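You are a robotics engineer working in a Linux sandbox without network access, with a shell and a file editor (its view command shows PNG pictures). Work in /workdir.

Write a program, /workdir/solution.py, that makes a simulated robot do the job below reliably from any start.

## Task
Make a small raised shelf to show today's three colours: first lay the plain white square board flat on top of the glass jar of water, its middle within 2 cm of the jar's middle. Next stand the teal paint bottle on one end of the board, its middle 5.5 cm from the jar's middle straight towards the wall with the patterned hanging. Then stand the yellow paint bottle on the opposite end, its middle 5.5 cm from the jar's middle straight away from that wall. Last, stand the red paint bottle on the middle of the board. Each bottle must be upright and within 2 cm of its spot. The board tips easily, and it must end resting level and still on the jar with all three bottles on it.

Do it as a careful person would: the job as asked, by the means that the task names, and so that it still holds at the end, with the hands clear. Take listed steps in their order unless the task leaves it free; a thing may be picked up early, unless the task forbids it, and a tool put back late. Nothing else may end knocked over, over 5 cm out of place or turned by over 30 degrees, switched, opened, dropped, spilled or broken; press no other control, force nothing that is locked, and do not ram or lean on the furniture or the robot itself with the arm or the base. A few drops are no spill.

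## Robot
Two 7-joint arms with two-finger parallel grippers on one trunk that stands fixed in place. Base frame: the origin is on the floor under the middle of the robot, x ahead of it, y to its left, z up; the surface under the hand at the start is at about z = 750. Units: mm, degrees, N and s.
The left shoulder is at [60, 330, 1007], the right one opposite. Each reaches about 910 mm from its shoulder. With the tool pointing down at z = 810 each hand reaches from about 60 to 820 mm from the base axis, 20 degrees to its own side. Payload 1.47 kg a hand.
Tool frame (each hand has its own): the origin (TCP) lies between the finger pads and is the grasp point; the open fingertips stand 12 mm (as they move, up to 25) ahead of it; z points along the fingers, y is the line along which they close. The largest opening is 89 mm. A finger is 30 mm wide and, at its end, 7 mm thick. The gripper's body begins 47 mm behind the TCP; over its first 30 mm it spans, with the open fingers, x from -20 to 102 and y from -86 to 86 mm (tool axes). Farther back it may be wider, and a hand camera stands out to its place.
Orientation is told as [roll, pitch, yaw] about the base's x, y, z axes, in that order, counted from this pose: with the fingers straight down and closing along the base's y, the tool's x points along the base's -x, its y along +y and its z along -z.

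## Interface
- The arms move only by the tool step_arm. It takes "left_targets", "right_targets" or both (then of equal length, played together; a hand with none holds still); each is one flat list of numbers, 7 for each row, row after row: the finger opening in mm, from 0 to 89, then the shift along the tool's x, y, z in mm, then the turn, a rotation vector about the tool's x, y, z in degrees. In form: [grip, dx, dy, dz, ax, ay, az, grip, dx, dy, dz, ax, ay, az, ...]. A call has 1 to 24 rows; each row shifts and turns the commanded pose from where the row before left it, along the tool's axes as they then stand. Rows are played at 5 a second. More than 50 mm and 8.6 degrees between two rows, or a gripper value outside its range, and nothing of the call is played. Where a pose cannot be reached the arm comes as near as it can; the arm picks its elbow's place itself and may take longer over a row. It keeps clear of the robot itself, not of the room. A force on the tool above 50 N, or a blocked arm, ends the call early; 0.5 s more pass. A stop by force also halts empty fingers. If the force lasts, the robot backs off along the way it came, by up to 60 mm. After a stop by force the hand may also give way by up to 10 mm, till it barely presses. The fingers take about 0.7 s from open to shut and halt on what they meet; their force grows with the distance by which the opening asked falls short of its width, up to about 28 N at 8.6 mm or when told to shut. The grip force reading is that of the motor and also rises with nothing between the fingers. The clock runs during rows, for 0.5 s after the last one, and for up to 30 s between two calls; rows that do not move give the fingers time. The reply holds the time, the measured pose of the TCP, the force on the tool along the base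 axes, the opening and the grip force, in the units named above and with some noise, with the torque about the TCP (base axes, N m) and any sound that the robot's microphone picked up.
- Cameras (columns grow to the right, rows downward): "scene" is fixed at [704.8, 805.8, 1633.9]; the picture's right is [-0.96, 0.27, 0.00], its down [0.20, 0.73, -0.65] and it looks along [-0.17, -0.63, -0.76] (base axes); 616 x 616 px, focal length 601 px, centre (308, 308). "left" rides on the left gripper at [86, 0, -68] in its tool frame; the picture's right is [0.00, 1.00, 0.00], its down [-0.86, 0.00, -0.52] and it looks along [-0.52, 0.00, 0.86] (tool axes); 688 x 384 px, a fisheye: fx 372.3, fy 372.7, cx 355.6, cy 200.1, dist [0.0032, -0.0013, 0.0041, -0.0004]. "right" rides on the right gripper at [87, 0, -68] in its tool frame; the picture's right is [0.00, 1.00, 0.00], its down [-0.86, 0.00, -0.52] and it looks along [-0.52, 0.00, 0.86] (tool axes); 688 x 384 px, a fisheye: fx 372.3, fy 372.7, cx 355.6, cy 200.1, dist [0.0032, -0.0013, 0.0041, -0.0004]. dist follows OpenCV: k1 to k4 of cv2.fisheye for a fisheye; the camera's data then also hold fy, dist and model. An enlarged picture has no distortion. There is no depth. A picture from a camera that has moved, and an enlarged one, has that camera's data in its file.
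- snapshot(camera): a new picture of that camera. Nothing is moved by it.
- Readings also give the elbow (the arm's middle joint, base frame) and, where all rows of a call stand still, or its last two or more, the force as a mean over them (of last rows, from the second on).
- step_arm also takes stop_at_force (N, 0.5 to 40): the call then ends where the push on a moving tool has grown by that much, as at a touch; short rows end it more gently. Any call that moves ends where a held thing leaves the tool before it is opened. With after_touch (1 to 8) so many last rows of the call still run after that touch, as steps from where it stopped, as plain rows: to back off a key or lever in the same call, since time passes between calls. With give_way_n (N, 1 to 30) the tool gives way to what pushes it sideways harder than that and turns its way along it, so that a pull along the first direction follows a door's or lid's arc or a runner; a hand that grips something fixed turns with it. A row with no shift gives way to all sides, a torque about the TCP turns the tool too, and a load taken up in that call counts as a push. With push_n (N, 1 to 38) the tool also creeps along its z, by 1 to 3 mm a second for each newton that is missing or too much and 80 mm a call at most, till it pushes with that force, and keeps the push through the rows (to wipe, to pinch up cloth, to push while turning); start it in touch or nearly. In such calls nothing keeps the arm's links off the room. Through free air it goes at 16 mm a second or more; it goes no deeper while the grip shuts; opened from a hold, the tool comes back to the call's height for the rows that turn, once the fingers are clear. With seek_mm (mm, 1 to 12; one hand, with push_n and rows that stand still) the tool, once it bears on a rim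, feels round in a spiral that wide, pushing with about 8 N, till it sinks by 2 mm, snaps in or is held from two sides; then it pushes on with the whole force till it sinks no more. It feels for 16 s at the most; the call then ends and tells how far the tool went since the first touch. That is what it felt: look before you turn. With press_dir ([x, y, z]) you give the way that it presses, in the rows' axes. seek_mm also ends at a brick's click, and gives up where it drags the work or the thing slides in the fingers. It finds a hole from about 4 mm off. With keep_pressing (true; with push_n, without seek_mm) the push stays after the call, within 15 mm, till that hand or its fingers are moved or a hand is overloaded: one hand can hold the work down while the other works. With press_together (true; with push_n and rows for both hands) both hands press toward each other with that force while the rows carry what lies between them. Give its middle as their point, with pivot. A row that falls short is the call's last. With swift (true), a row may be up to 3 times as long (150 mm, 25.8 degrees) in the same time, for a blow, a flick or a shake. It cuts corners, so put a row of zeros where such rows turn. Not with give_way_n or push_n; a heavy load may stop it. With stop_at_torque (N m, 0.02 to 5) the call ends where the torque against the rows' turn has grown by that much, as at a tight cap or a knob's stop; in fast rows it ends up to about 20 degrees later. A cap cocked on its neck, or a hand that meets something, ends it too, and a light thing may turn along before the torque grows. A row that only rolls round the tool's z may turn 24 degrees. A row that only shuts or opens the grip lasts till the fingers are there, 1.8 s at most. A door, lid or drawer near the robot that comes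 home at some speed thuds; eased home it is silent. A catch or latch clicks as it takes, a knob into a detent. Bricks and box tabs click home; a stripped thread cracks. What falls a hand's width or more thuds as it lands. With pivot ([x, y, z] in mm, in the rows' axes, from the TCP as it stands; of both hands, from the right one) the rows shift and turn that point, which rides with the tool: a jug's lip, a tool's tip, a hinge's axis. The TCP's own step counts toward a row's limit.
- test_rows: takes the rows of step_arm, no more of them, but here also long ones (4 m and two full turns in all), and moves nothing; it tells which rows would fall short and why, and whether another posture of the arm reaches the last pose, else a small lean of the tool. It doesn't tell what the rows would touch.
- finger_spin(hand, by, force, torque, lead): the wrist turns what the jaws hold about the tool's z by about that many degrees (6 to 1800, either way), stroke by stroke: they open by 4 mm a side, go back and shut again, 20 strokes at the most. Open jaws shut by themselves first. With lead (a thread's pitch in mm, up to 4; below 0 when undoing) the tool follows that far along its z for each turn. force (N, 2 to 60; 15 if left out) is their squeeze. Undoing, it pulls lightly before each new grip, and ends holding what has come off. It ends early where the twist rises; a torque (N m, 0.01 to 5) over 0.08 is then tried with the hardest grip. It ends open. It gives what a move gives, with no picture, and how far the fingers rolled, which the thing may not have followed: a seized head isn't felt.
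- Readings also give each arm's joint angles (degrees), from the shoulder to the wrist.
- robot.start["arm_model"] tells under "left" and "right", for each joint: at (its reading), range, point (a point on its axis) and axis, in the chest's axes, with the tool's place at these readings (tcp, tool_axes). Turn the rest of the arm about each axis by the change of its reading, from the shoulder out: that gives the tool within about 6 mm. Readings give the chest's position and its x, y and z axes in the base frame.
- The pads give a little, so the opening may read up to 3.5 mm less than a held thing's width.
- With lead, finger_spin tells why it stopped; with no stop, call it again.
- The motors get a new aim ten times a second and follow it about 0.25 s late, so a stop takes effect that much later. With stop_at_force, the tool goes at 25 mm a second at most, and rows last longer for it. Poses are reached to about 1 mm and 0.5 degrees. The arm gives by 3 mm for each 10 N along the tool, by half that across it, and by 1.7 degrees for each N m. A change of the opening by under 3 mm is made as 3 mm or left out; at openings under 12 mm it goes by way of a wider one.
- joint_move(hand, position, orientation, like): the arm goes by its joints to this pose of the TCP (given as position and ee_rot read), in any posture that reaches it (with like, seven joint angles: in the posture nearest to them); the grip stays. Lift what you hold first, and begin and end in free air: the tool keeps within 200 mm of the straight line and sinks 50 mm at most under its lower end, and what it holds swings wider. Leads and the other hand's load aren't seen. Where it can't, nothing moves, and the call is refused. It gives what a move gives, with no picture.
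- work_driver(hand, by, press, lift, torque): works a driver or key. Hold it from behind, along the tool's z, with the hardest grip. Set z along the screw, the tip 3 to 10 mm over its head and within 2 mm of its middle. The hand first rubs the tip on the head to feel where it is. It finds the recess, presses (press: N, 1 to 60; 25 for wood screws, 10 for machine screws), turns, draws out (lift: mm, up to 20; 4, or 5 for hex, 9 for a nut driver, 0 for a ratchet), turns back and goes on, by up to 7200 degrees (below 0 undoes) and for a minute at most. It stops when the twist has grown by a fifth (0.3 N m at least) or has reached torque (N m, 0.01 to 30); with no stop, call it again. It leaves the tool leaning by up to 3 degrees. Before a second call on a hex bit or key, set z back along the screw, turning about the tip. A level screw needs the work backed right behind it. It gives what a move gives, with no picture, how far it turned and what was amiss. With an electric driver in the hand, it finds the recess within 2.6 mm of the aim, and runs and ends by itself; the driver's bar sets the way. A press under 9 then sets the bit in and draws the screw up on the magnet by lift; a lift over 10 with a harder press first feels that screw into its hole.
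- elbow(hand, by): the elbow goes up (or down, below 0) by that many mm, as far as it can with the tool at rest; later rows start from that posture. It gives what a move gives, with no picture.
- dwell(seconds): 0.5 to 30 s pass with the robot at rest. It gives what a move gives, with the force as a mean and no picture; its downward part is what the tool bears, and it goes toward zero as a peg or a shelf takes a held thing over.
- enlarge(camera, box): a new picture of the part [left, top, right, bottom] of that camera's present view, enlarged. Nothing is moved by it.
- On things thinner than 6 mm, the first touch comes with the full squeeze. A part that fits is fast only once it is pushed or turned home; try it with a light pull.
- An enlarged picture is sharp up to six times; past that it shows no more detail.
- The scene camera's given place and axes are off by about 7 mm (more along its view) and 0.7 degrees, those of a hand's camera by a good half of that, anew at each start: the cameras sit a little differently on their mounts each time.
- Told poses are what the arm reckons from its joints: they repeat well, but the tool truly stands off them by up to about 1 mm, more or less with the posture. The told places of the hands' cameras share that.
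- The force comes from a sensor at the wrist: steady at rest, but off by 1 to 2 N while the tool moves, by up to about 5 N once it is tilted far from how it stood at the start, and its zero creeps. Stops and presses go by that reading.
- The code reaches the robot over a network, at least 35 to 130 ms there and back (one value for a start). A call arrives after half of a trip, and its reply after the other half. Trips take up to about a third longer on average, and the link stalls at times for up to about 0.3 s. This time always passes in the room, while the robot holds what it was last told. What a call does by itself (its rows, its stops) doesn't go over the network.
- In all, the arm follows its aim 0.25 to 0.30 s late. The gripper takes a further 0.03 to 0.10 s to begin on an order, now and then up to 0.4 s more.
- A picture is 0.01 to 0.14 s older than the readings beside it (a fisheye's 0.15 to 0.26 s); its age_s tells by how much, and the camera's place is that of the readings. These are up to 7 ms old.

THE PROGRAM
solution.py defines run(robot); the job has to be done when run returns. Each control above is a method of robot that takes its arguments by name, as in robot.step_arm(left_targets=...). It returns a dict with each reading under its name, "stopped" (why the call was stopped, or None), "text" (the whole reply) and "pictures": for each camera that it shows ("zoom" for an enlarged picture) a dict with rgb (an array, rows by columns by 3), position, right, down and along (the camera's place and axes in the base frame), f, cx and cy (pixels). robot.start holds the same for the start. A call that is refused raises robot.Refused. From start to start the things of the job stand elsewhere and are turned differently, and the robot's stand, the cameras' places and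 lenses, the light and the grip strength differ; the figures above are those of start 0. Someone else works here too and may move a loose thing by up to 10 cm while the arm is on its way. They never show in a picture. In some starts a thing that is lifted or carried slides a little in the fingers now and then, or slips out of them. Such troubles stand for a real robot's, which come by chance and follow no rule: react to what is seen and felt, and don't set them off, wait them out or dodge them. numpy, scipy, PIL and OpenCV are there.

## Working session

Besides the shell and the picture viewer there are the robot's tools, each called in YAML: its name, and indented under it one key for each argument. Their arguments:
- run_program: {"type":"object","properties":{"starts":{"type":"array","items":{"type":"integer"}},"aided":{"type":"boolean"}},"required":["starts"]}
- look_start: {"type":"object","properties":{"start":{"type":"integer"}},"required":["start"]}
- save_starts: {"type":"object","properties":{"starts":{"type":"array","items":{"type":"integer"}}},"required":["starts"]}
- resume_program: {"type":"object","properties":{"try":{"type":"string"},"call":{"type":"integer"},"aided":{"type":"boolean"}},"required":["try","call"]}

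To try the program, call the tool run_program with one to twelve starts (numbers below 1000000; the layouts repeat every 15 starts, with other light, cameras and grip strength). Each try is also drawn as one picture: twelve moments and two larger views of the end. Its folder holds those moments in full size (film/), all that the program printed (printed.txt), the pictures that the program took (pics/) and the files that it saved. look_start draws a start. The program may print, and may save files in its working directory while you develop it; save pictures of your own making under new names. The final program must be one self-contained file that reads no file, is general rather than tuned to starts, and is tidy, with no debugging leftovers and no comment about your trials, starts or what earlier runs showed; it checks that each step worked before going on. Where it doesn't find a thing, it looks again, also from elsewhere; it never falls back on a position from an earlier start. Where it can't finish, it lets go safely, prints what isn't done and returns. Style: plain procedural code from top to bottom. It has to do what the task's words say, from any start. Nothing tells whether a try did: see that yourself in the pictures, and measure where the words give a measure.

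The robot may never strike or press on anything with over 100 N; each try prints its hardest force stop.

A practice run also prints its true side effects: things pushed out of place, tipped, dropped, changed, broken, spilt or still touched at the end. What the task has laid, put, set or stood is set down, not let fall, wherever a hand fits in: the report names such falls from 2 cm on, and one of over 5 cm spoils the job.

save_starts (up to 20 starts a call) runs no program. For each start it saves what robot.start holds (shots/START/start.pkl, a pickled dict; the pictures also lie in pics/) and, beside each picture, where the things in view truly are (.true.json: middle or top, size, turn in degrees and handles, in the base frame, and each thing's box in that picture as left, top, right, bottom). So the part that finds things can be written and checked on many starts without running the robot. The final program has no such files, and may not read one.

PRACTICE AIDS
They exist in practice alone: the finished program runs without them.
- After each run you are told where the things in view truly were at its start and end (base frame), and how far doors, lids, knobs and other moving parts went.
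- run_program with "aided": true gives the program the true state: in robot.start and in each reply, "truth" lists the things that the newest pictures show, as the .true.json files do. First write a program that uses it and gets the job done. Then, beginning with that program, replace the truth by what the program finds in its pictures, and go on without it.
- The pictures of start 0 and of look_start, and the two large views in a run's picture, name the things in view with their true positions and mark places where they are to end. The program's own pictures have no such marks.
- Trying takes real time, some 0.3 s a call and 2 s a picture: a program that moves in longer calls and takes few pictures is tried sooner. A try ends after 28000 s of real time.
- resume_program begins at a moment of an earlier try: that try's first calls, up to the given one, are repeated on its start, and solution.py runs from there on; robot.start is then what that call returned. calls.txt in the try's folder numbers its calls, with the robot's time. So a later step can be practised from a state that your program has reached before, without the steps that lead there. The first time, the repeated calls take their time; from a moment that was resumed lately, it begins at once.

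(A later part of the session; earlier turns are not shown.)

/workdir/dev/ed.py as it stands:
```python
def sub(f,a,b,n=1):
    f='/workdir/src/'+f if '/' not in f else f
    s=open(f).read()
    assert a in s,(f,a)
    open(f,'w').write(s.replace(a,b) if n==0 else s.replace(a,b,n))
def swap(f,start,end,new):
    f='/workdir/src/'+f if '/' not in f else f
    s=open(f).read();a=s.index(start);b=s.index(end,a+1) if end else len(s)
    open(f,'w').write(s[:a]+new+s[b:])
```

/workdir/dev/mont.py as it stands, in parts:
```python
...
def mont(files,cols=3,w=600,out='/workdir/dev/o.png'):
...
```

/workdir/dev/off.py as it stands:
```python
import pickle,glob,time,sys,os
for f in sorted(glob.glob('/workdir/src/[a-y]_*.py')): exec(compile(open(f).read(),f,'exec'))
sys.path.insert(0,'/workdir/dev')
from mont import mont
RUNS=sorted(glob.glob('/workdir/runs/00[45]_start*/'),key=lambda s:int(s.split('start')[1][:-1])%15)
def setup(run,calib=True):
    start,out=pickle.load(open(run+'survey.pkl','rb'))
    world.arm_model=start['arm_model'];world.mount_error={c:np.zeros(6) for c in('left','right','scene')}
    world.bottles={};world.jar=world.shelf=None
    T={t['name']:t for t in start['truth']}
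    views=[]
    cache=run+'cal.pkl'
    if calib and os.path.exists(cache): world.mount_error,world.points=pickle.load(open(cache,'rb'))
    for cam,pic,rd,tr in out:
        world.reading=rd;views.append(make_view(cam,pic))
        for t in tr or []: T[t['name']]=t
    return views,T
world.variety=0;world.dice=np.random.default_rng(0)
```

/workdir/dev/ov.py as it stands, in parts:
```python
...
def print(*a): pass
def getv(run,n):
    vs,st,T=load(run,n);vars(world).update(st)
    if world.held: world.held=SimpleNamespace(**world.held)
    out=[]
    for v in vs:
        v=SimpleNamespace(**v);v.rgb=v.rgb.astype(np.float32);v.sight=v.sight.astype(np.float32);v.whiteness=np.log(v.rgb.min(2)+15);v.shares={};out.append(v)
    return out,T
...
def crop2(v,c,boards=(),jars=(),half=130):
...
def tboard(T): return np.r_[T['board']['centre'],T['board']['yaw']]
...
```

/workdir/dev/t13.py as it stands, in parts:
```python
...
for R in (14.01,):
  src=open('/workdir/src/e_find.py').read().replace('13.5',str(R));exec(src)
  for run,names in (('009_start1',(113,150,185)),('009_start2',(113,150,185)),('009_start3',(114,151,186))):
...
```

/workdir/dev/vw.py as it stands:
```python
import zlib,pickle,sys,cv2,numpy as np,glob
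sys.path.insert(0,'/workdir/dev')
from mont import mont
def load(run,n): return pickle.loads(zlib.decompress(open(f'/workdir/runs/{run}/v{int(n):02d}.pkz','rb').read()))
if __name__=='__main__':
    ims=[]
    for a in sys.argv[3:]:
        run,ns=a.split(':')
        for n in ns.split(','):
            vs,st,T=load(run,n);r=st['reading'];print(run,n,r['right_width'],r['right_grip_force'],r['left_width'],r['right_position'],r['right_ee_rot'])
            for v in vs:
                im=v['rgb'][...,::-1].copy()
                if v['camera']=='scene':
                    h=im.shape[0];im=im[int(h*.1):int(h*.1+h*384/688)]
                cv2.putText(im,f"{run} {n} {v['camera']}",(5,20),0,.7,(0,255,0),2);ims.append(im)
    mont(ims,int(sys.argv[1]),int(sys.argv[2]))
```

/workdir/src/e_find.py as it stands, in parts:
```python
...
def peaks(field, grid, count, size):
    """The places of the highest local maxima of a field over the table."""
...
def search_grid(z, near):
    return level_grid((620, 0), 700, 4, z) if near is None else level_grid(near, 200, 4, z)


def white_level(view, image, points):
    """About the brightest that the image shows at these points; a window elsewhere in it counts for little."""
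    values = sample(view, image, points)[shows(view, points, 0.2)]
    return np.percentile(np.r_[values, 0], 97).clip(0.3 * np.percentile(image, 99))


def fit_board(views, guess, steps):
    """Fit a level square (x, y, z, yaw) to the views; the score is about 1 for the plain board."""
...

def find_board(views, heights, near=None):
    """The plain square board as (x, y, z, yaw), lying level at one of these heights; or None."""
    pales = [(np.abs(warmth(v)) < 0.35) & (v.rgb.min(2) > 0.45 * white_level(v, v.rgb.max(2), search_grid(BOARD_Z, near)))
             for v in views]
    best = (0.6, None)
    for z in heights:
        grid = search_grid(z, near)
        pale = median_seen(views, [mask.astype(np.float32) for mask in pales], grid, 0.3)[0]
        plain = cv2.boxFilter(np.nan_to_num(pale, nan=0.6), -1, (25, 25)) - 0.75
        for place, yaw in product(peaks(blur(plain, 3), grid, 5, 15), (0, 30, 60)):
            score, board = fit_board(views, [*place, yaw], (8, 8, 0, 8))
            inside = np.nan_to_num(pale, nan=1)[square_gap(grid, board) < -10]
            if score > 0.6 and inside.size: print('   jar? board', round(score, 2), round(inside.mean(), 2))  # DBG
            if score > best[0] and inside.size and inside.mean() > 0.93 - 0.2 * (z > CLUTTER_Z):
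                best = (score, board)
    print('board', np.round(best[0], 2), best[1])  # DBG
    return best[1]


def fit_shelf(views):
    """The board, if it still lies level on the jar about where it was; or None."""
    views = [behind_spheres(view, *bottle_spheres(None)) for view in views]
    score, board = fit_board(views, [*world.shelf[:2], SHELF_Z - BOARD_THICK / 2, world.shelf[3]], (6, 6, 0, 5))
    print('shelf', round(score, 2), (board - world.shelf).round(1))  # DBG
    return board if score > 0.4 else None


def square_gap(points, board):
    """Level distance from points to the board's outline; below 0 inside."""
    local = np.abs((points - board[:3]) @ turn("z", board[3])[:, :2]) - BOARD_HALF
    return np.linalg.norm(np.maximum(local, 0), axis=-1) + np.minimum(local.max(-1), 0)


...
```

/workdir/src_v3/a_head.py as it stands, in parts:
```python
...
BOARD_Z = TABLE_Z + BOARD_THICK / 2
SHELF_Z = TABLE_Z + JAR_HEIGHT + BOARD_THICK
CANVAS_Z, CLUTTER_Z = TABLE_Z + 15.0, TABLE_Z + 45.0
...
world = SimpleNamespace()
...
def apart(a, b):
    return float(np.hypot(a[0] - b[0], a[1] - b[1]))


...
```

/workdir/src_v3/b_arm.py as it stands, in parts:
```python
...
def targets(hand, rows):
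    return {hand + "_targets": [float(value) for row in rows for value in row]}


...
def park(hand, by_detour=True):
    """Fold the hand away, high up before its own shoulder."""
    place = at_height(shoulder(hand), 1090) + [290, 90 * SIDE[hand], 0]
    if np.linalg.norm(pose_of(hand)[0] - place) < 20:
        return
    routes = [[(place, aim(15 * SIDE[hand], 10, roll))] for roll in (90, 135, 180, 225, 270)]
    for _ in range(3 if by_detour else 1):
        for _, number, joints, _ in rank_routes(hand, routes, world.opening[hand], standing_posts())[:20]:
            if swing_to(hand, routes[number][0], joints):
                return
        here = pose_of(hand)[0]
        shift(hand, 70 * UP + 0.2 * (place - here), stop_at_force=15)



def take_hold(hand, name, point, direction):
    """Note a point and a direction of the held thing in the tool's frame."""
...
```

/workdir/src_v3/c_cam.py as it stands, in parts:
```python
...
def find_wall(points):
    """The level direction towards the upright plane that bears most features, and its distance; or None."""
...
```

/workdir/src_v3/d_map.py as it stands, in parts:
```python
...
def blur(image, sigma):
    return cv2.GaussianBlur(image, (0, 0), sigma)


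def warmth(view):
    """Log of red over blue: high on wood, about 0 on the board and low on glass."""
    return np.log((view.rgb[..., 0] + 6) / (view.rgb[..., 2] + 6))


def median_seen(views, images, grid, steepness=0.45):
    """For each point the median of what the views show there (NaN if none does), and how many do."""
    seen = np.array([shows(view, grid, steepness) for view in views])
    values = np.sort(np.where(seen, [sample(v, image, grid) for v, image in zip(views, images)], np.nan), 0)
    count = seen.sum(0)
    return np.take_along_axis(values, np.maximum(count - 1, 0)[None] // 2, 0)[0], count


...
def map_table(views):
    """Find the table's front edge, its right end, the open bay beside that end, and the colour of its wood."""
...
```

run_program:
  starts: [60,65,68,72]
  aided: true

```text
start 60: the program ran to its end; ended at 607 s after 289 calls; force stops 0; side effects: none; picture: runs/016_start60/film.png
truly, at the start (base frame, mm): practice canvas board middle [873.0, 203.0, 752.0], turned -141.0 degrees; rinse jar middle [802.0, 31.0, 796.0], turned -135.0 degrees; teal paint bottle middle [784.0, -330.0, 793.0], turned 143.0 degrees; yellow paint bottle middle [762.0, -397.0, 793.0], turned -178.0 degrees; red paint bottle middle [688.0, -324.0, 793.0], turned 111.0 degrees; red paint flip lid middle [688.0, -323.0, 845.0], turned to -0.0 degrees (shut 0.0, open 150.0); red paint bottle cap middle [688.0, -324.0, 832.0], turned 111.0 degrees; orange-tipped pen middle [655.0, -314.0, 755.0], turned 119.0 degrees; rose window painting middle [591.0, -424.0, 758.0], turned -138.0 degrees; butterfly painting middle [732.0, -170.0, 758.0], turned -135.0 degrees; orange-tipped pen cap middle [683.0, -361.0, 755.0],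 turned 119.0 degrees; teal paint flip lid middle [784.0, -329.0, 845.0], turned to -0.0 degrees (shut 0.0, open 150.0); teal paint bottle cap middle [784.0, -330.0, 832.0], turned 143.0 degrees
truly, at the end (base frame, mm): practice canvas board middle [798.0, 34.0, 844.0], turned -163.0 degrees; rinse jar middle [802.0, 31.0, 796.0], turned -135.0 degrees; teal paint bottle middle [835.0, -4.0, 889.0], turned -157.0 degrees; yellow paint bottle middle [763.0, 69.0, 889.0], turned 137.0 degrees; red paint bottle middle [799.0, 34.0, 889.0], turned 109.0 degrees; rubber stamp middle [439.0, -693.0, 913.0], turned -125.0 degrees; mount-board title card middle [336.0, -760.0, 881.0], turned -139.0 degrees; rose window painting middle [591.0, -424.0, 758.0], turned -138.0 degrees
truly, parts that move: red paint flip lid turns from 0 (shut) to 150 (open) degrees: -0 at the start, -0 to -0 on the way, -0 at the end; teal paint flip lid turns from 0 (shut) to 150 (open) degrees: -0 at the start, -0 to -0 on the way, -0 at the end; yellow paint flip lid turns from 0 (shut) to 150 (open) degrees: -0 at the start, -0 to -0 on the way, -0 at the end; tool drawer slides from 0 (shut) to 300 (open) mm: 0 at the start, 0 to 0 on the way, 0 at the end; wheel head turns from 0 (shut) to 360 (open) degrees: -0 at the start, -0 to -0 on the way, -0 at the end
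FAKE board [45.2 22.4  0. ]
FAKE jar [ 17.6 -77.9   0. ]
FAKE teal [78.3 22.9  0. ]
FAKE yellow [25. 80.  0.]
FAKE red [-80.2  36.    0. ]
The shelf stands.

start 65: the program ran to its end; ended at 1032 s after 576 calls; force stops 0; side effects: none; picture: runs/016_start65/film.png
truly, at the start (base frame, mm): practice canvas board middle [428.0, 342.0, 752.0], turned 38.0 degrees; rinse jar middle [600.0, 83.0, 796.0], turned -90.0 degrees; teal paint bottle middle [837.0, -329.0, 793.0], turned -172.0 degrees; yellow paint bottle middle [869.0, -392.0, 793.0], turned -133.0 degrees; red paint bottle middle [765.0, -393.0, 793.0], turned 156.0 degrees; wheel head middle [635.0, 320.0, 789.0], turned to -0.0 degrees (shut 0.0, open 360.0); banding wheel middle [635.0, 320.0, 765.0], turned -90.0 degrees; butterfly painting middle [687.0, -253.0, 758.0], turned -90.0 degrees; half-done ring painting middle [430.0, 510.0, 752.0], turned -90.0 degrees
truly, at the end (base frame, mm): practice canvas board middle [432.0, 342.0, 752.0], turned 38.0 degrees; rinse jar middle [600.0, 83.0, 796.0], turned -90.0 degrees; teal paint bottle middle [837.0, -329.0, 793.0], turned -172.0 degrees; yellow paint bottle middle [869.0, -392.0, 793.0], turned -133.0 degrees; red paint bottle middle [765.0, -393.0, 793.0], turned 156.0 degrees; half-done ring painting middle [430.0, 510.0, 752.0], turned -90.0 degrees; wheel head middle [635.0, 320.0, 789.0], turned to -0.0 degrees (shut 0.0, open 360.0); banding wheel middle [635.0, 320.0, 765.0], turned -90.0 degrees
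truly, parts that move: wheel head turns from 0 (shut) to 360 (open) degrees: -0 at the start, -0 to -0 on the way, -0 at the end; gesso pump slides from 0 (shut) to 13 (open) mm: -0 at the start, -0 to -0 on the way, -0 at the end; red paint flip lid turns from 0 (shut) to 150 (open) degrees: -0 at the start, -0 to -0 on the way, -0 at the end; teal paint flip lid turns from 0 (shut) to 150 (open) degrees: -0 at the start, -0 to -0 on the way, -0 at the end; yellow paint flip lid turns from 0 (shut) to 150 (open) degrees: -0 at the start, -0 to -0 on the way, -0 at the end
FAKE board [-22.6 -90.7   0. ]
Trying again: the board was not found.
Trying again: the board was not found.
Trying again: the board was not found.
Trying again: the board was not found.
Trying again: the board was not found.
Trying again: the board was not found.
Trying again: the board was not found.
Trying again: the board was not found.
Not done: board, teal, yellow, red.

start 68: the program ran to its end; ended at 464 s after 252 calls; force stops 0; side effects: none; picture: runs/016_start68/film.png
truly, at the start (base frame, mm): practice canvas board middle [323.0, 304.0, 752.0], turned 5.0 degrees; rinse jar middle [521.0, -10.0, 796.0], turned -90.0 degrees; teal paint bottle middle [837.0, -329.0, 793.0], turned -172.0 degrees; yellow paint bottle middle [869.0, -392.0, 793.0], turned -133.0 degrees; red paint bottle middle [765.0, -393.0, 793.0], turned 156.0 degrees; wheel head middle [635.0, 320.0, 789.0], turned to -0.0 degrees (shut 0.0, open 360.0); banding wheel middle [635.0, 320.0, 765.0], turned -90.0 degrees; black-tipped pen cap middle [756.0, 348.0, 755.0], turned 84.0 degrees; sponge middle [810.0, 270.0, 766.0]; black-tipped pen middle [760.0, 403.0, 755.0], turned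 85.0 degrees; yellow paint pot lid middle [895.0, 345.0, 779.0], turned -90.0 degrees; yellow paint pot middle [895.0, 345.0, 766.0], turned -90.0 degrees; fat dotting tool middle [910.0, 161.0, 760.0], turned -179.0 degrees; white paint pot lid middle [875.0, 420.0, 779.0], turned -90.0 degrees; wide brush middle [921.0, 101.0, 760.0], turned -179.0 degrees; blue twisted dotting tool middle [920.0, 131.0, 758.0], turned 179.0 degrees
truly, at the end (base frame, mm): practice canvas board middle [516.0, -9.0, 844.0], turned 4.0 degrees; rinse jar middle [521.0, -10.0, 796.0], turned -90.0 degrees; teal paint bottle middle [567.0, -10.0, 889.0], turned -172.0 degrees; yellow paint bottle middle [465.0, -11.0, 889.0], turned -134.0 degrees; red paint bottle middle [518.0, -11.0, 889.0], turned -159.0 degrees; half-done ring painting middle [430.0, 510.0, 752.0], turned -90.0 degrees; wheel head middle [635.0, 320.0, 789.0], turned to -0.0 degrees (shut 0.0, open 360.0); banding wheel middle [635.0, 320.0, 765.0], turned -90.0 degrees
truly, parts that move: wheel head turns from 0 (shut) to 360 (open) degrees: -0 at the start, -0 to -0 on the way, -0 at the end; red paint flip lid turns from 0 (shut) to 150 (open) degrees: -0 at the start, -0 to -0 on the way, -0 at the end; gesso pump slides from 0 (shut) to 13 (open) mm: -0 at the start, -0 to -0 on the way, -0 at the end; teal paint flip lid turns from 0 (shut) to 150 (open) degrees: -0 at the start, -0 to -0 on the way, -0 at the end; yellow paint flip lid turns from 0 (shut) to 150 (open) degrees: -0 at the start, -0 to -0 on the way, -0 at the end
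FAKE board [32.6 40.6  0. ]
FAKE jar [72.1 60.5  0. ]
FAKE teal [48.2 45.4  0. ]
FAKE yellow [ 65.5 -49.5   0. ]
FAKE red [ 97.8 -20.    0. ]
The shelf stands.

start 72: the program ran to its end; ended at 532 s after 281 calls; force stops 0; side effects: none; picture: runs/016_start72/film.png
truly, at the start (base frame, mm): practice canvas board middle [914.0, 308.0, 752.0], turned -137.0 degrees; rinse jar middle [692.0, 195.0, 796.0], turned -135.0 degrees; teal paint bottle middle [819.0, -365.0, 793.0], turned 143.0 degrees; yellow paint bottle middle [798.0, -432.0, 793.0], turned -178.0 degrees; red paint bottle middle [723.0, -359.0, 793.0], turned 111.0 degrees; red paint flip lid middle [724.0, -359.0, 845.0], turned to -0.0 degrees (shut 0.0, open 150.0); red paint bottle cap middle [723.0, -359.0, 832.0], turned 111.0 degrees; orange-tipped pen middle [690.0, -349.0, 755.0], turned 119.0 degrees; butterfly painting middle [767.0, -205.0, 758.0], turned -135.0 degrees; rose window painting middle [627.0, -459.0, 758.0], turned -138.0 degrees; orange-tipped pen cap middle [719.0, -397.0, 755.0], turned 119.0 degrees; teal paint flip lid middle [819.0, -365.0, 845.0], turned to -0.0 degrees (shut 0.0, open 150.0); teal paint bottle cap middle [819.0, -365.0, 832.0], turned 143.0 degrees; yellow paint flip lid middle [797.0, -432.0, 845.0], turned to -0.0 degrees (shut 0.0, open 150.0); yellow paint bottle cap middle [798.0, -432.0, 832.0], turned -178.0 degrees; blue-tipped pen cap middle [865.0, -295.0, 755.0], turned 60.0 degrees
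truly, at the end (base frame, mm): practice canvas board middle [687.0, 198.0, 844.0], turned -177.0 degrees; rinse jar middle [692.0, 195.0, 796.0], turned -135.0 degrees; teal paint bottle middle [725.0, 161.0, 889.0], turned -141.0 degrees; yellow paint bottle middle [650.0, 233.0, 889.0], turned 167.0 degrees; red paint bottle middle [688.0, 196.0, 889.0], turned 141.0 degrees; rubber stamp middle [474.0, -728.0, 913.0], turned -125.0 degrees; yellow paint flip lid middle [650.0, 233.0, 942.0], turned to -0.0 degrees (shut 0.0, open 150.0); yellow paint bottle cap middle [650.0, 233.0, 929.0], turned 167.0 degrees; mount-board title card middle [371.0, -795.0, 881.0], turned -139.0 degrees; red paint flip lid middle [688.0, 196.0, 942.0], turned to -0.0 degrees (shut 0.0, open 150.0); rose window painting middle [627.0, -459.0, 758.0], turned -138.0 degrees; red paint bottle cap middle [688.0, 196.0, 929.0], turned 141.0 degrees
truly, parts that move: red paint flip lid turns from 0 (shut) to 150 (open) degrees: -0 at the start, -0 to -0 on the way, -0 at the end; teal paint flip lid turns from 0 (shut) to 150 (open) degrees: -0 at the start, -0 to -0 on the way, -0 at the end; yellow paint flip lid turns from 0 (shut) to 150 (open) degrees: -0 at the start, -0 to -0 on the way, -0 at the end; tool drawer slides from 0 (shut) to 300 (open) mm: 0 at the start, 0 to 0 on the way, 0 at the end; wheel head turns from 0 (shut) to 360 (open) degrees: -0 at the start, -0 to -0 on the way, -0 at the end
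FAKE board [-12.1 -63.9   0. ]
FAKE jar [48.6 45.6  0. ]
FAKE teal [-24.2  55.3   0. ]
FAKE yellow [ 84.2 -24.9   0. ]
FAKE red [ 91.6 -22.4   0. ]
The shelf stands.
```

```bash
cd /workdir && grep -v '^enter\|   jar? [0-9]' runs/016_start65/log.txt | cut -c1-140 | sed -n 8,52p; for s in 60 68 72; do echo "## $s"; grep -A6 -m1 felt runs/016_start$s/log.txt | grep -v '   jar? [0-9]' | cut -c1-140; done
```

```text
teal 0.75 [ 836.5 -330.1  799.     0.     0. ]
yellow 0.48 [ 867.5 -393.5  799.     0.     0. ]
red 0.69 [ 764.5 -393.1  799.     0.     0. ]
   err board [-0.8 -1.2  0. ] 0 t0 jar [-1.5 -1.4] t [-0.5 -1.1  0. ] y [-1.5 -1.5  0. ] r [-0.5 -0.1  0. ]
== board 52.2
FAKE board [-22.6 -90.7   0. ]
pinches []
slide paths 60 pinches [((6.6), 'right', ([120.,  35.])), ((6.7), 'right', ([70., 35.])), ((6.7), 'right', ([45., 35.]))]
slide [143. 484.] [143. 484.] [120.  35.] 0 2.2977342931313167
  views 1 call 48 t 86.5 real 162 ['scene', 'left']
   jar? board 0.89 1.0
   jar? board 0.89 1.0
   jar? board 0.89 1.0
board 0.89 [426.6 340.9 752.   38. ]
jar 1.01
   err board [-1.4 -1.1  0. ] 0 t0 jar [-2.1 -0.8] t [-0.5 -1.1  0. ] y [-1.5 -1.5  0. ] r [-0.5 -0.1  0. ]
== board 89.3
pinches []
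slide paths 60 pinches [((9.4), 'right', ([145.,  35.])), ((9.5), 'right', ([70., 35.])), ((9.5), 'right', ([45., 35.]))]
slide [165. 575.] [155. 323.] [145.  35.] 0 5.133139544983015
  views 2 call 54 t 106.7 real 191 ['scene', 'left']
   jar? board 0.95 1.0
   jar? board 0.95 1.0
   jar? board 0.95 1.0
board 0.95 [426.6 340.9 752.   37.2]
jar 0.82
   err board [-1.4 -1.1  0. ] -1 t0 jar [ 0.9 -5.6] t [-0.5 -1.1  0. ] y [-1.5 -1.5  0. ] r [-0.5 -0.1  0. ]
  felt -0.1 [0.0, 0.3, 0.4]
  views 3 call 59 t 117.3 real 198 ['scene', 'left']
board 0.6 None
  views 4 call 64 t 123.1 real 206 ['scene', 'left', 'right']
board 0.6 None
Trying again: the board was not found.
   jar? board 0.94 1.0
   jar? board 0.94 1.0
   jar? board 0.94 1.0
board 0.94 [428.  340.8 752.   38. ]
jar 1.17
teal 0.77 [ 836.5 -330.1  799.     0.     0. ]
yellow 0.43 [ 866.6 -394.   799.     0.     0. ]
red 0.69 [ 764.5 -393.1  799.     0.     0. ]
   err board [-1.  -1.2  0. ] 0 t0 jar [ 0.  -1.1] t [-0.5 -1.1  0. ] y [-2.4 -2.   0. ] r [-0.5 -0.1  0. ]
== board 195.0
pinches []
slide paths 60 pinches [((9.0), 'right', ([170.,  35.])), ((9.1), 'right', ([145.,  35.])), ((9.1), 'right', ([120.,  35.]))]
## 60
  felt 0.2 [0.0, 0.5, 0.7]
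  views 3 call 59 t 130.2 real 217 ['scene', 'left']
   jar? board 1.06 0.99
   jar? board 1.06 0.99
   jar? board 1.06 0.99
board 1.06 [872.  204.  752.   39.2]
## 68
  felt -0.4 [0.4, -0.2, 0.4]
  views 3 call 62 t 122.9 real 201 ['scene', 'left', 'right']
   jar? board 1.02 1.0
   jar? board 1.02 1.0
   jar? board 1.02 1.0
board 1.02 [322.6 303.8 752.   94.8]
   err board [-0.4 -1.2  0. ] -0 t0 jar [-1.9  0.7] t [-1.1 -0.5  0. ] y [-2.1 -1.8  0. ] r [-1.5 -0.1  0. ]
## 72
  felt -0.7 [1.2, -1.7, -0.2]
  views 3 call 59 t 113.6 real 186 ['scene', 'left']
   jar? board 1.08 1.0
   jar? board 1.08 1.0
board 1.08 [913.9 307.7 752.   43.2]
   err board [-0.1 -1.3  0. ] 0 t0 jar [-1.1 -0.5] t [ 3.6 -1.6  0. ] y [ 2.5 -0.5  0. ] r [ 3.  -0.6  0. ]
slid None [3.5, -2.3, 3.5]
```

```bash
cd /workdir && grep -n 'views\|^board' runs/016_start65/log.txt | paste -sd' ' | sed 's/ *views/\nviews/g' | cut -c1-150 | head -30; cat > dev/t28.py <<'E'
exec(open('/workdir/dev/ov.py').read())
ims=[]
for a in sys.argv[1:]:
    run,ns=a.split(':')
    for n in ns.split(','):
        views,T=getv(run,n);b=tboard(T) if 'board' in T else world.board
        builtins.print(run,n,fit_board(views,b,(4,4,0,3)),[round(fit_board([v],b,(1,1,0,1))[0],2) for v in views])
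        for v in views: ims.append(crop2(v,b[:3],[(b,(0,255,0))],half=200))
mont(ims,4,450)
E
OMP_NUM_THREADS=1 python3 dev/t28.py 016_start65:2,3,4
```

```text
18:board 1.0 [427.2 340.8 752.   38. ] 36:
views 1 call 48 t 86.5 real 162 ['scene', 'left'] 40:board 0.89 [426.6 340.9 752.   38. ] 54:
views 2 call 54 t 106.7 real 191 ['scene', 'left'] 58:board 0.95 [426.6 340.9 752.   37.2] 68:
views 3 call 59 t 117.3 real 198 ['scene', 'left'] 69:board 0.6 None 71:
views 4 call 64 t 123.1 real 206 ['scene', 'left', 'right'] 72:board 0.6 None 91:board 0.94 [428.  340.8 752.   38. ] 108:
views 5 call 120 t 229.5 real 314 ['scene', 'left'] 112:board 0.95 [426.8 341.6 752.   37.2] 122:
views 6 call 125 t 239.9 real 321 ['scene', 'left'] 123:board 0.6 None 125:
views 7 call 130 t 245.3 real 327 ['scene', 'left', 'right'] 126:board 0.6 None 145:board 0.82 [428.8 340.8 752.   38. ] 162:
views 8 call 186 t 348.0 real 438 ['scene', 'left'] 169:board 0.96 [428.  341.6 752.   38. ] 179:
views 9 call 191 t 358.5 real 444 ['scene', 'left'] 180:board 0.6 None 182:
views 10 call 196 t 363.1 real 452 ['scene', 'left', 'right'] 183:board 0.6 None 202:board 0.94 [429.2 340.8 752.   38. ] 219:
views 11 call 252 t 468.9 real 559 ['scene', 'left'] 224:board 0.93 [428. 342. 752.  38.] 234:
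views 12 call 257 t 479.3 real 565 ['scene', 'left'] 235:board 0.6 None 237:
views 13 call 262 t 484.0 real 570 ['scene', 'left', 'right'] 238:board 0.6 None 257:board 0.95 [430.  340.8 752.   38. ] 274:
views 14 call 318 t 590.4 real 666 ['scene', 'left'] 278:board 0.92 [428.8 341.6 752.   37.2] 288:
views 15 call 323 t 600.8 real 672 ['scene', 'left'] 289:board 0.6 None 291:
views 16 call 328 t 605.8 real 678 ['scene', 'left', 'right'] 292:board 0.6 None 311:board 0.95 [430.  341.2 752.   38. ] 328:
views 17 call 384 t 709.9 real 769 ['scene', 'left'] 333:board 0.93 [429.2 342.  752.   38. ] 343:
views 18 call 389 t 720.3 real 776 ['scene', 'left'] 344:board 0.6 None 346:
views 19 call 394 t 725.1 real 781 ['scene', 'left', 'right'] 347:board 0.6 None 366:board 0.95 [430.  340.8 752.   38. ] 383:
views 20 call 450 t 831.5 real 884 ['scene', 'left'] 388:board 0.93 [428.8 342.  752.   38. ] 398:
views 21 call 455 t 841.8 real 891 ['scene', 'left'] 399:board 0.6 None 401:
views 22 call 460 t 847.1 real 896 ['scene', 'left', 'right'] 402:board 0.6 None 421:board 0.95 [430.8 341.2 752.   38. ] 438:
views 23 call 516 t 949.9 real 988 ['scene', 'left'] 442:board 0.93 [428.8 340.4 752.   38. ] 452:
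views 24 call 521 t 960.3 real 995 ['scene', 'left'] 456:board 0.6 None 458:
views 25 call 526 t 964.9 real 1002 ['scene', 'left', 'right'] 459:board 0.6 None 478:board 0.82 [431.2 340.8 752.   38. ]
016_start65 2 (np.float64(0.9329737389646975), array([426.2, 341. , 752. ,  37.5])) [np.float64(0.61), np.float64(1.08)]
016_start65 3 (np.float64(0.9313107352879078), array([425.4, 342. , 752. ,  37.4])) [np.float64(0.62), np.float64(1.08)]
016_start65 4 (np.float64(1.0389137024542285), array([425.4, 342. , 752. ,  37.7])) [np.float64(0.49), np.float64(1.08), np.float64(1.07)]
```

View /workdir/dev/o.png

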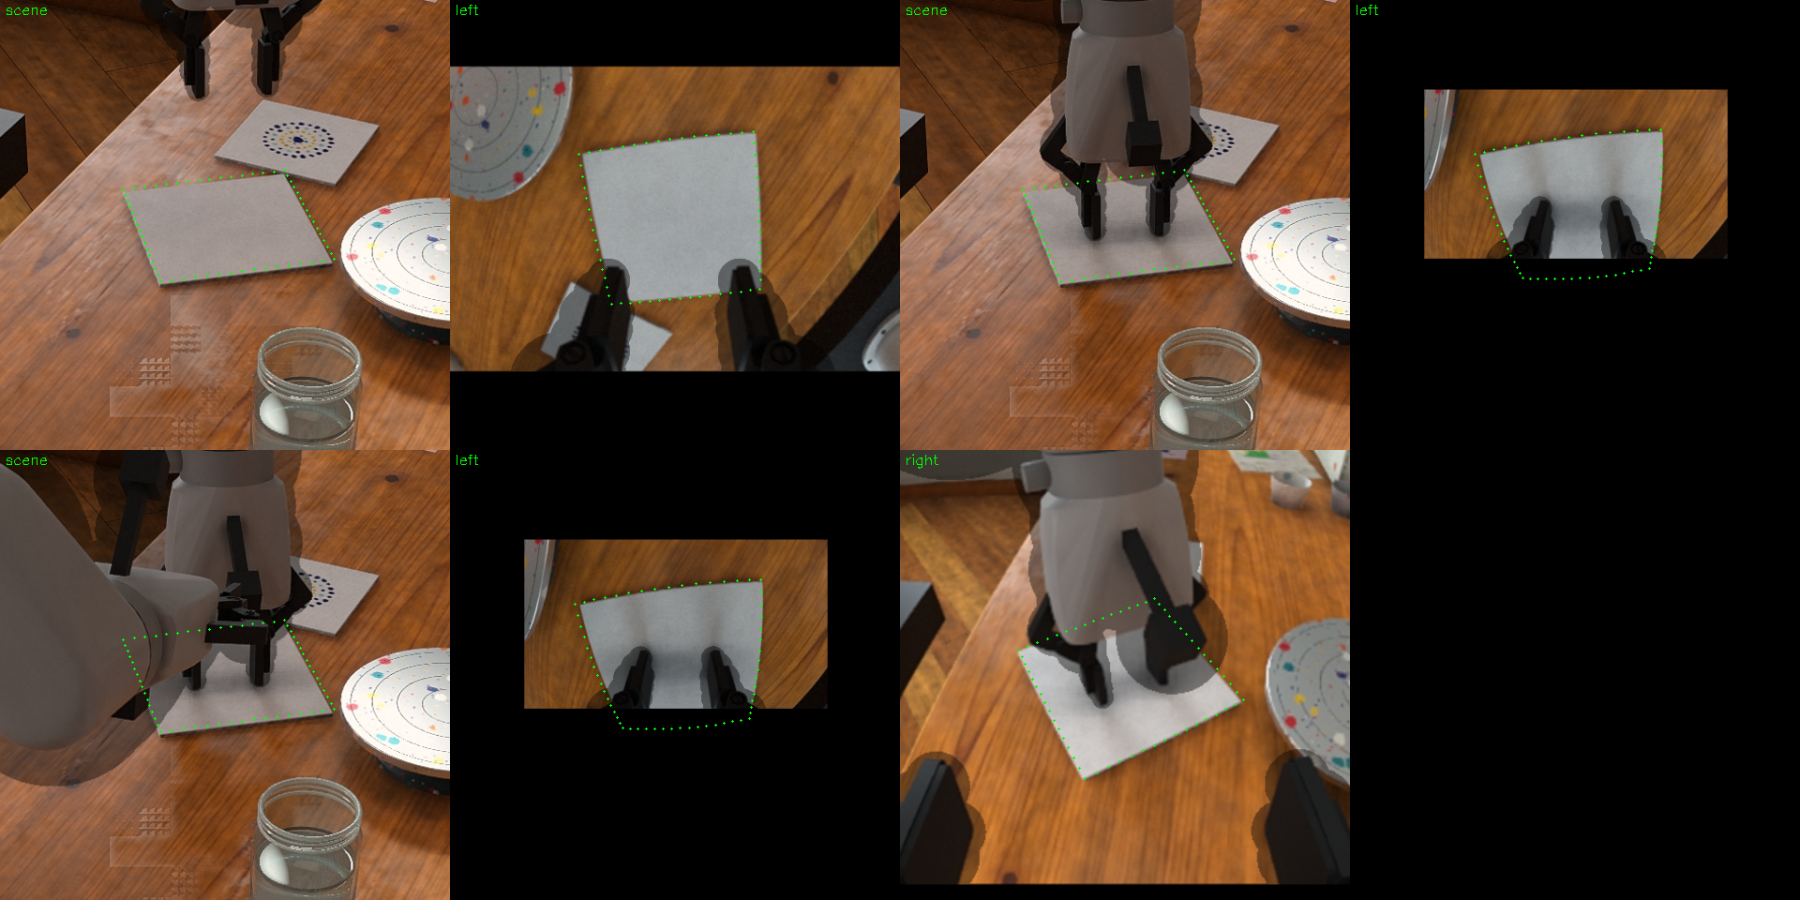

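```bash
cd /workdir && cat dev/t25.py; python3 - <<'E'
exec(open('/workdir/dev/ed.py').read())
swap('e_find.py','def find_board(','def fit_shelf','''def find_board(views, heights, near=None):
    """The plain square board as (x, y, z, yaw), lying level at one of these heights; or None.

    With near, the board as it was last seen, only the surroundings of that are searched.
    """
    levels = [white_level(view, view.rgb.max(2), search_grid(BOARD_Z, near)) for view in views]
    tints = [((np.abs(warmth(view)) > 0.35) | (view.rgb.min(2) < 0.38 * level)).astype(np.float32)
             for view, level in zip(views, levels)]
    best = (0.6, None)
    for z in heights:
        grid = search_grid(z, near)
        pale = 1 - median_seen(views, tints, grid, 0.3)[0]
        plain = cv2.boxFilter(np.nan_to_num(pale, nan=0.6), -1, (25, 25)) - 0.75
        guesses = [[*place, yaw] for place, yaw in product(peaks(blur(plain, 3), grid, 5, 15), (0, 30, 60))]
        for guess in guesses + ([] if near is None else [near]):
            score, board = fit_board(views, guess, (8, 8, 0, 8))
            inside = np.nan_to_num(pale, nan=1)[square_gap(grid, board) < -10]
            if score > 0.45 and inside.size: print('   jar? board', round(score, 2), round(inside.mean(), 2), board)  # DBG
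            if score > best[0] and inside.size and inside.mean() > 0.93 - 0.2 * (z > CLUTTER_Z):
                best = (score, board)
    print('board', np.round(best[0], 2), best[1])  # DBG
    return best[1]


''')
E
grep -n 'find_board(' src/*.py; ls dev
```

```text
exec(open('/workdir/dev/ov.py').read())
L=[]
def print(*a): L.append(a)
rows=[]
for k,run in enumerate(sorted(r for r in os.listdir('/workdir/runs') if r>'009')):
    if k%2!=int(sys.argv[1]): continue
    s=run[4:];nt=0;ns=0
    for f in sorted(glob.glob(f'/workdir/runs/{run}/v*.pkz')):
        n=int(os.path.basename(f)[1:-4]);vs,st,T=load(run,n)
        if 'board' not in T: continue
        tb=tboard(T)
        if tb[2]<760 and nt<6:
            nt+=1;views,T=getv(run,n);b=find_board(views,[BOARD_Z],tb+[9,-7,0,0])
            s+=f' {L[-1][1]}/'+('NONE' if b is None else f'{apart(b,tb):.0f}')
        elif st['shelf'] is not None and apart(tb,st['shelf'])<15:
            ns+=1
            if ns%3!=1: continue
            views,T=getv(run,n)
            if world.held and apart(pose_of(world.held.hand)[0],tb)>120: continue
            if not world.held and min(apart(pose_of(h)[0],tb) for h in HANDS)>380: continue
            b=fit_shelf(views);a=L[-1][1];world.shelf=world.shelf+[110,110,0,0];fit_shelf(views)
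            s+=f' S{a:.2f}/'+('NONE' if b is None else f'{apart(b,tb):.0f}')+f'({L[-1][1]:.1f})'
    builtins.print(s,flush=True)
src/e_find.py:112:def find_board(views, heights, near=None):
src/f_look.py:81:        world.board = need(find_board(views, (BOARD_Z, SHELF_Z - BOARD_THICK / 2)), "board")
src/g_board.py:140:    found = find_board(views, [BOARD_Z], board)
src/g_board.py:144:        found = find_board([view for view in views if view.camera != hand], [BOARD_Z], board)
src/g_board.py:210:        board = need(find_board(views, [expected[2]], expected), "board in the hand")
common.py
dbg.py
drop.py
e1.py
e2.py
e3.py
e4.py
ed.py
lib0.py
m0.png
m1.png
m2.png
mont.py
move.py
o.png
off.py
ov.py
t1.py
t10.py
t11.py
t12.py
t13.py
t14.py
t15.py
t16.py
t17.py
t18.py
t19.py
t2.py
t20.py
t21.py
t22.py
t23.py
t24.py
t25.py
t26.py
t27.py
t28.py
t3.py
t4.py
t5.py
t6.py
t7.py
t8.py
t9.py
vw.py
```

```bash
cd /workdir && cat > dev/t29.py <<'E'
exec(open('/workdir/dev/ov.py').read())
L=[]
def print(*a): L.append(a)
def others(b,tb): return sorted({(float(a[1]),float(a[2])) for a in L if a[0]=='   jar? board' and apart(a[3],tb)>15})[-2:]
def mine(tb): return max([(float(a[1]),float(a[2])) for a in L if a[0]=='   jar? board' and apart(a[3],tb)<15]+[(0,0)])
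if sys.argv[1]=='survey':
    for run in RUNS:
        views,T=setup(run)
        world.wallward,world.wall_distance=find_wall(world.points);map_table(views)
        tb=np.r_[T['practice canvas board']['centre'],0];L.clear()
        b=find_board(views,(BOARD_Z,SHELF_Z-2))
        builtins.print(run[-12:],'NONE' if b is None else round(apart(b,tb),1),mine(tb),others(b,tb),flush=True)
else:
  for k,run in enumerate(sorted(r for r in os.listdir('/workdir/runs') if r>'009')):
    s=run[4:];nt=0
    for f in sorted(glob.glob(f'/workdir/runs/{run}/v*.pkz'))[:5]:
        n=int(os.path.basename(f)[1:-4]);vs,st,T=load(run,n)
        if 'board' not in T: continue
        tb=tboard(T)
        if tb[2]<760:
            views,T=getv(run,n);L.clear();b=find_board(views,[BOARD_Z],tb+[49,-37,0,0])
            s+=' '+('NONE' if b is None else f'{apart(b,tb):.0f}')+f'{mine(tb)}'.replace(' ','')+(str(others(b,tb)) if others(b,tb) else '')
    builtins.print(s,flush=True)
E
export OMP_NUM_THREADS=1; (python3 dev/t29.py survey > /tmp/a.txt 2>&1 & python3 dev/t29.py views > /tmp/b.txt 2>&1; wait); cat /tmp/a.txt /tmp/b.txt
```

```text
/004_start0/ 1.0 (1.04, 1.0) [(0.59, 0.6600000262260437)]
005_start16/ 3.4 (0.98, 1.0) [(0.49, 0.8100000023841858)]
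005_start17/ 3.8 (1.02, 1.0) [(0.57, 0.6899999976158142)]
005_start18/ 1.8 (0.98, 1.0) [(0.47, 0.75)]
005_start19/ 1.7 (0.96, 1.0) []
005_start20/ 3.0 (1.02, 1.0) []
005_start21/ 1.2 (0.97, 1.0) [(0.51, 0.7900000214576721)]
005_start22/ 3.8 (1.05, 1.0) []
005_start23/ 2.2 (1.05, 1.0) [(0.47, 0.7200000286102295)]
005_start24/ 2.5 (1.06, 1.0) [(0.53, 0.75)]
005_start25/ 3.8 (1.05, 1.0) []
005_start26/ 3.6 (1.01, 1.0) []
005_start27/ 1.4 (0.94, 1.0) [(0.52, 0.8299999833106995)]
004_start14/ 2.2 (1.02, 1.0) [(0.53, 0.7300000190734863)]
start1 0(1.1,1.0) 1(1.08,1.0) 1(1.09,1.0)
start2 2(1.09,1.0) 1(1.09,1.0) 1(1.09,1.0)
start3 3(1.09,1.0) 2(1.09,1.0) 5(1.05,1.0)
start10 1(1.07,1.0)[(0.51, 0.8899999856948853)] 1(1.08,1.0)[(0.49, 0.8100000023841858)] 2(0.92,1.0)
start4 2(1.08,1.0) 1(1.1,1.0) 1(1.08,1.0) 1(1.09,1.0) 1(1.09,1.0)
start5 2(1.08,1.0)[(0.49, 0.8799999952316284)] 2(1.11,1.0)[(0.49, 0.8899999856948853)] 1(0.92,1.0)[(0.56, 0.800000011920929)]
start6 1(1.09,1.0) 1(1.1,1.0) 1(1.1,1.0)
start7 1(1.1,1.0) 2(1.09,1.0) 1(1.1,1.0) 2(1.09,1.0)
start9 0(1.1,1.0) 1(1.09,1.0)[(0.63, 0.6800000071525574), (0.7, 0.7300000190734863)] 0(1.07,1.0)
start11 3(1.1,1.0) 1(1.09,1.0) 1(1.09,1.0) 1(1.09,1.0) 1(1.1,1.0)
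start12 1(1.1,1.0) 0(1.07,1.0) 1(1.09,1.0)
start13 1(1.09,1.0) 1(1.07,1.0) 1(1.08,1.0)
start14 2(1.09,1.0) 1(1.1,1.0) 1(0.96,1.0)
start4 2(1.08,1.0) 1(1.08,1.0) 2(1.08,1.0)
start9 0(1.1,1.0) 2(1.08,1.0)[(0.61, 0.6600000262260437), (0.64, 0.7099999785423279)] 0(1.07,1.0)[(0.57, 0.7599999904632568)]
start30 2(1.1,1.0) 2(1.1,1.0) 2(1.09,1.0)
start31 1(1.1,1.0) 1(1.1,1.0) 1(1.1,1.0)
start35 2(1.07,1.0) 2(1.11,1.0) 2(1.01,1.0)[(0.53, 0.7900000214576721)]
start39 1(1.04,1.0) 1(1.08,1.0)[(0.56, 0.7400000095367432)] 1(0.89,1.0)
start45 1(1.1,1.0) 1(1.09,1.0) 0(1.09,1.0)
start47 1(1.09,1.0) 2(1.09,1.0) 1(1.08,1.0)[(0.5, 0.9800000190734863)]
start50 1(1.02,1.0) 2(1.06,1.0) 1(1.08,1.0) 0(1.08,1.0) 1(0.92,1.0)
start53 1(1.03,1.0) 1(1.09,1.0) 2(1.02,1.0) 2(1.03,1.0) 2(1.03,1.0)
start57 1(1.1,1.0) 1(1.09,1.0) 1(1.1,1.0)
start105
start106
start110
start113
start107
start108
start109
start111
start112
start114
start60 1(1.09,1.0) 1(1.09,1.0) 2(1.06,1.0)[(0.62, 0.9300000071525574)] 1(1.09,1.0) 1(1.09,1.0)
start65 2(0.91,1.0) 2(0.96,1.0) 2(0.93,0.9900000095367432)[(0.51, 0.800000011920929)] 2(1.04,0.9900000095367432) 2(0.95,1.0)[(0.53, 0.7799999713897705)]
start68 2(1.05,1.0) 1(1.02,1.0) 1(1.02,1.0) 1(1.09,1.0) 2(1.03,1.0)
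start72 1(1.1,1.0) 1(1.1,1.0) 1(1.08,1.0) 0(1.09,1.0) 2(1.09,1.0)
```

```bash
cd /workdir && python3 - <<'E'
exec(open('/workdir/dev/ed.py').read())
sub('e_find.py','''    best = (0.6, None)
    for z in heights:''','''    best = (0.65, None)
    for z in heights:''')
sub('b_arm.py','stop_at_force=15)\n\n\n\ndef take_hold','stop_at_force=15)\n\n\ndef take_hold')
E
./build.sh final; awk 'length>120{print FILENAME": "FNR": "length}' solution.py; grep -n 'dbg\|DBG\|print(' solution.py; python3 - <<'E'
import ast,re
src=open('/workdir/solution.py').read();t=ast.parse(src)
names=[n.name for n in t.body if isinstance(n,(ast.FunctionDef,ast.ClassDef))]
for n in t.body:
    if isinstance(n,ast.Assign):
        for x in ast.walk(n.targets[0]):
            if isinstance(x,ast.Name): names.append(x.id)
for n in names:
    if len(re.findall(r'\b'+n+r'\b',src))<2: print('unused',n)
for f in ast.walk(t):
    if isinstance(f,ast.FunctionDef):
        st={x.id for x in ast.walk(f) if isinstance(x,ast.Name) and isinstance(x.ctx,ast.Store)}|{a.arg for a in f.args.args}
        ld={x.id for x in ast.walk(f) if isinstance(x,ast.Name) and isinstance(x.ctx,ast.Load)}
        if st-ld-{'_'}: print(f.name,st-ld-{'_'})
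print(re.findall(r'\n{4,}.{30}',src), repr(src[-80:]))
for m in re.finditer(r'[^\n]\n\n?(def |# -----)',src):
    print('spacing',repr(src[m.start()-30:m.end()+20])) if not src[:m.start()+1].endswith(tuple('abcdefghijklmnopqrstuvwxyz')) or '# ---' not in src[m.start()-100:m.start()] else 0
E
```

```text
1783 solution.py
solution.py: 695: 122
solution.py: 1413: 122
solution.py: 1734: 122
1136:            print(f"Looking again: {trouble}.")
1753:        print(f"While putting down: {trouble}.")
1777:                print(f"Trying again: {trouble}.")
1782:        print(f"Giving up: {trouble}.")
1783:    print("Not done: " + ", ".join(steps_left()) + "." if steps_left() else "The shelf stands.")
unused run
enter_route {'cost'}
slide_board {'stopped'}
[] 'ne: " + ", ".join(steps_left()) + "." if steps_left() else "The shelf stands.")\n'
```

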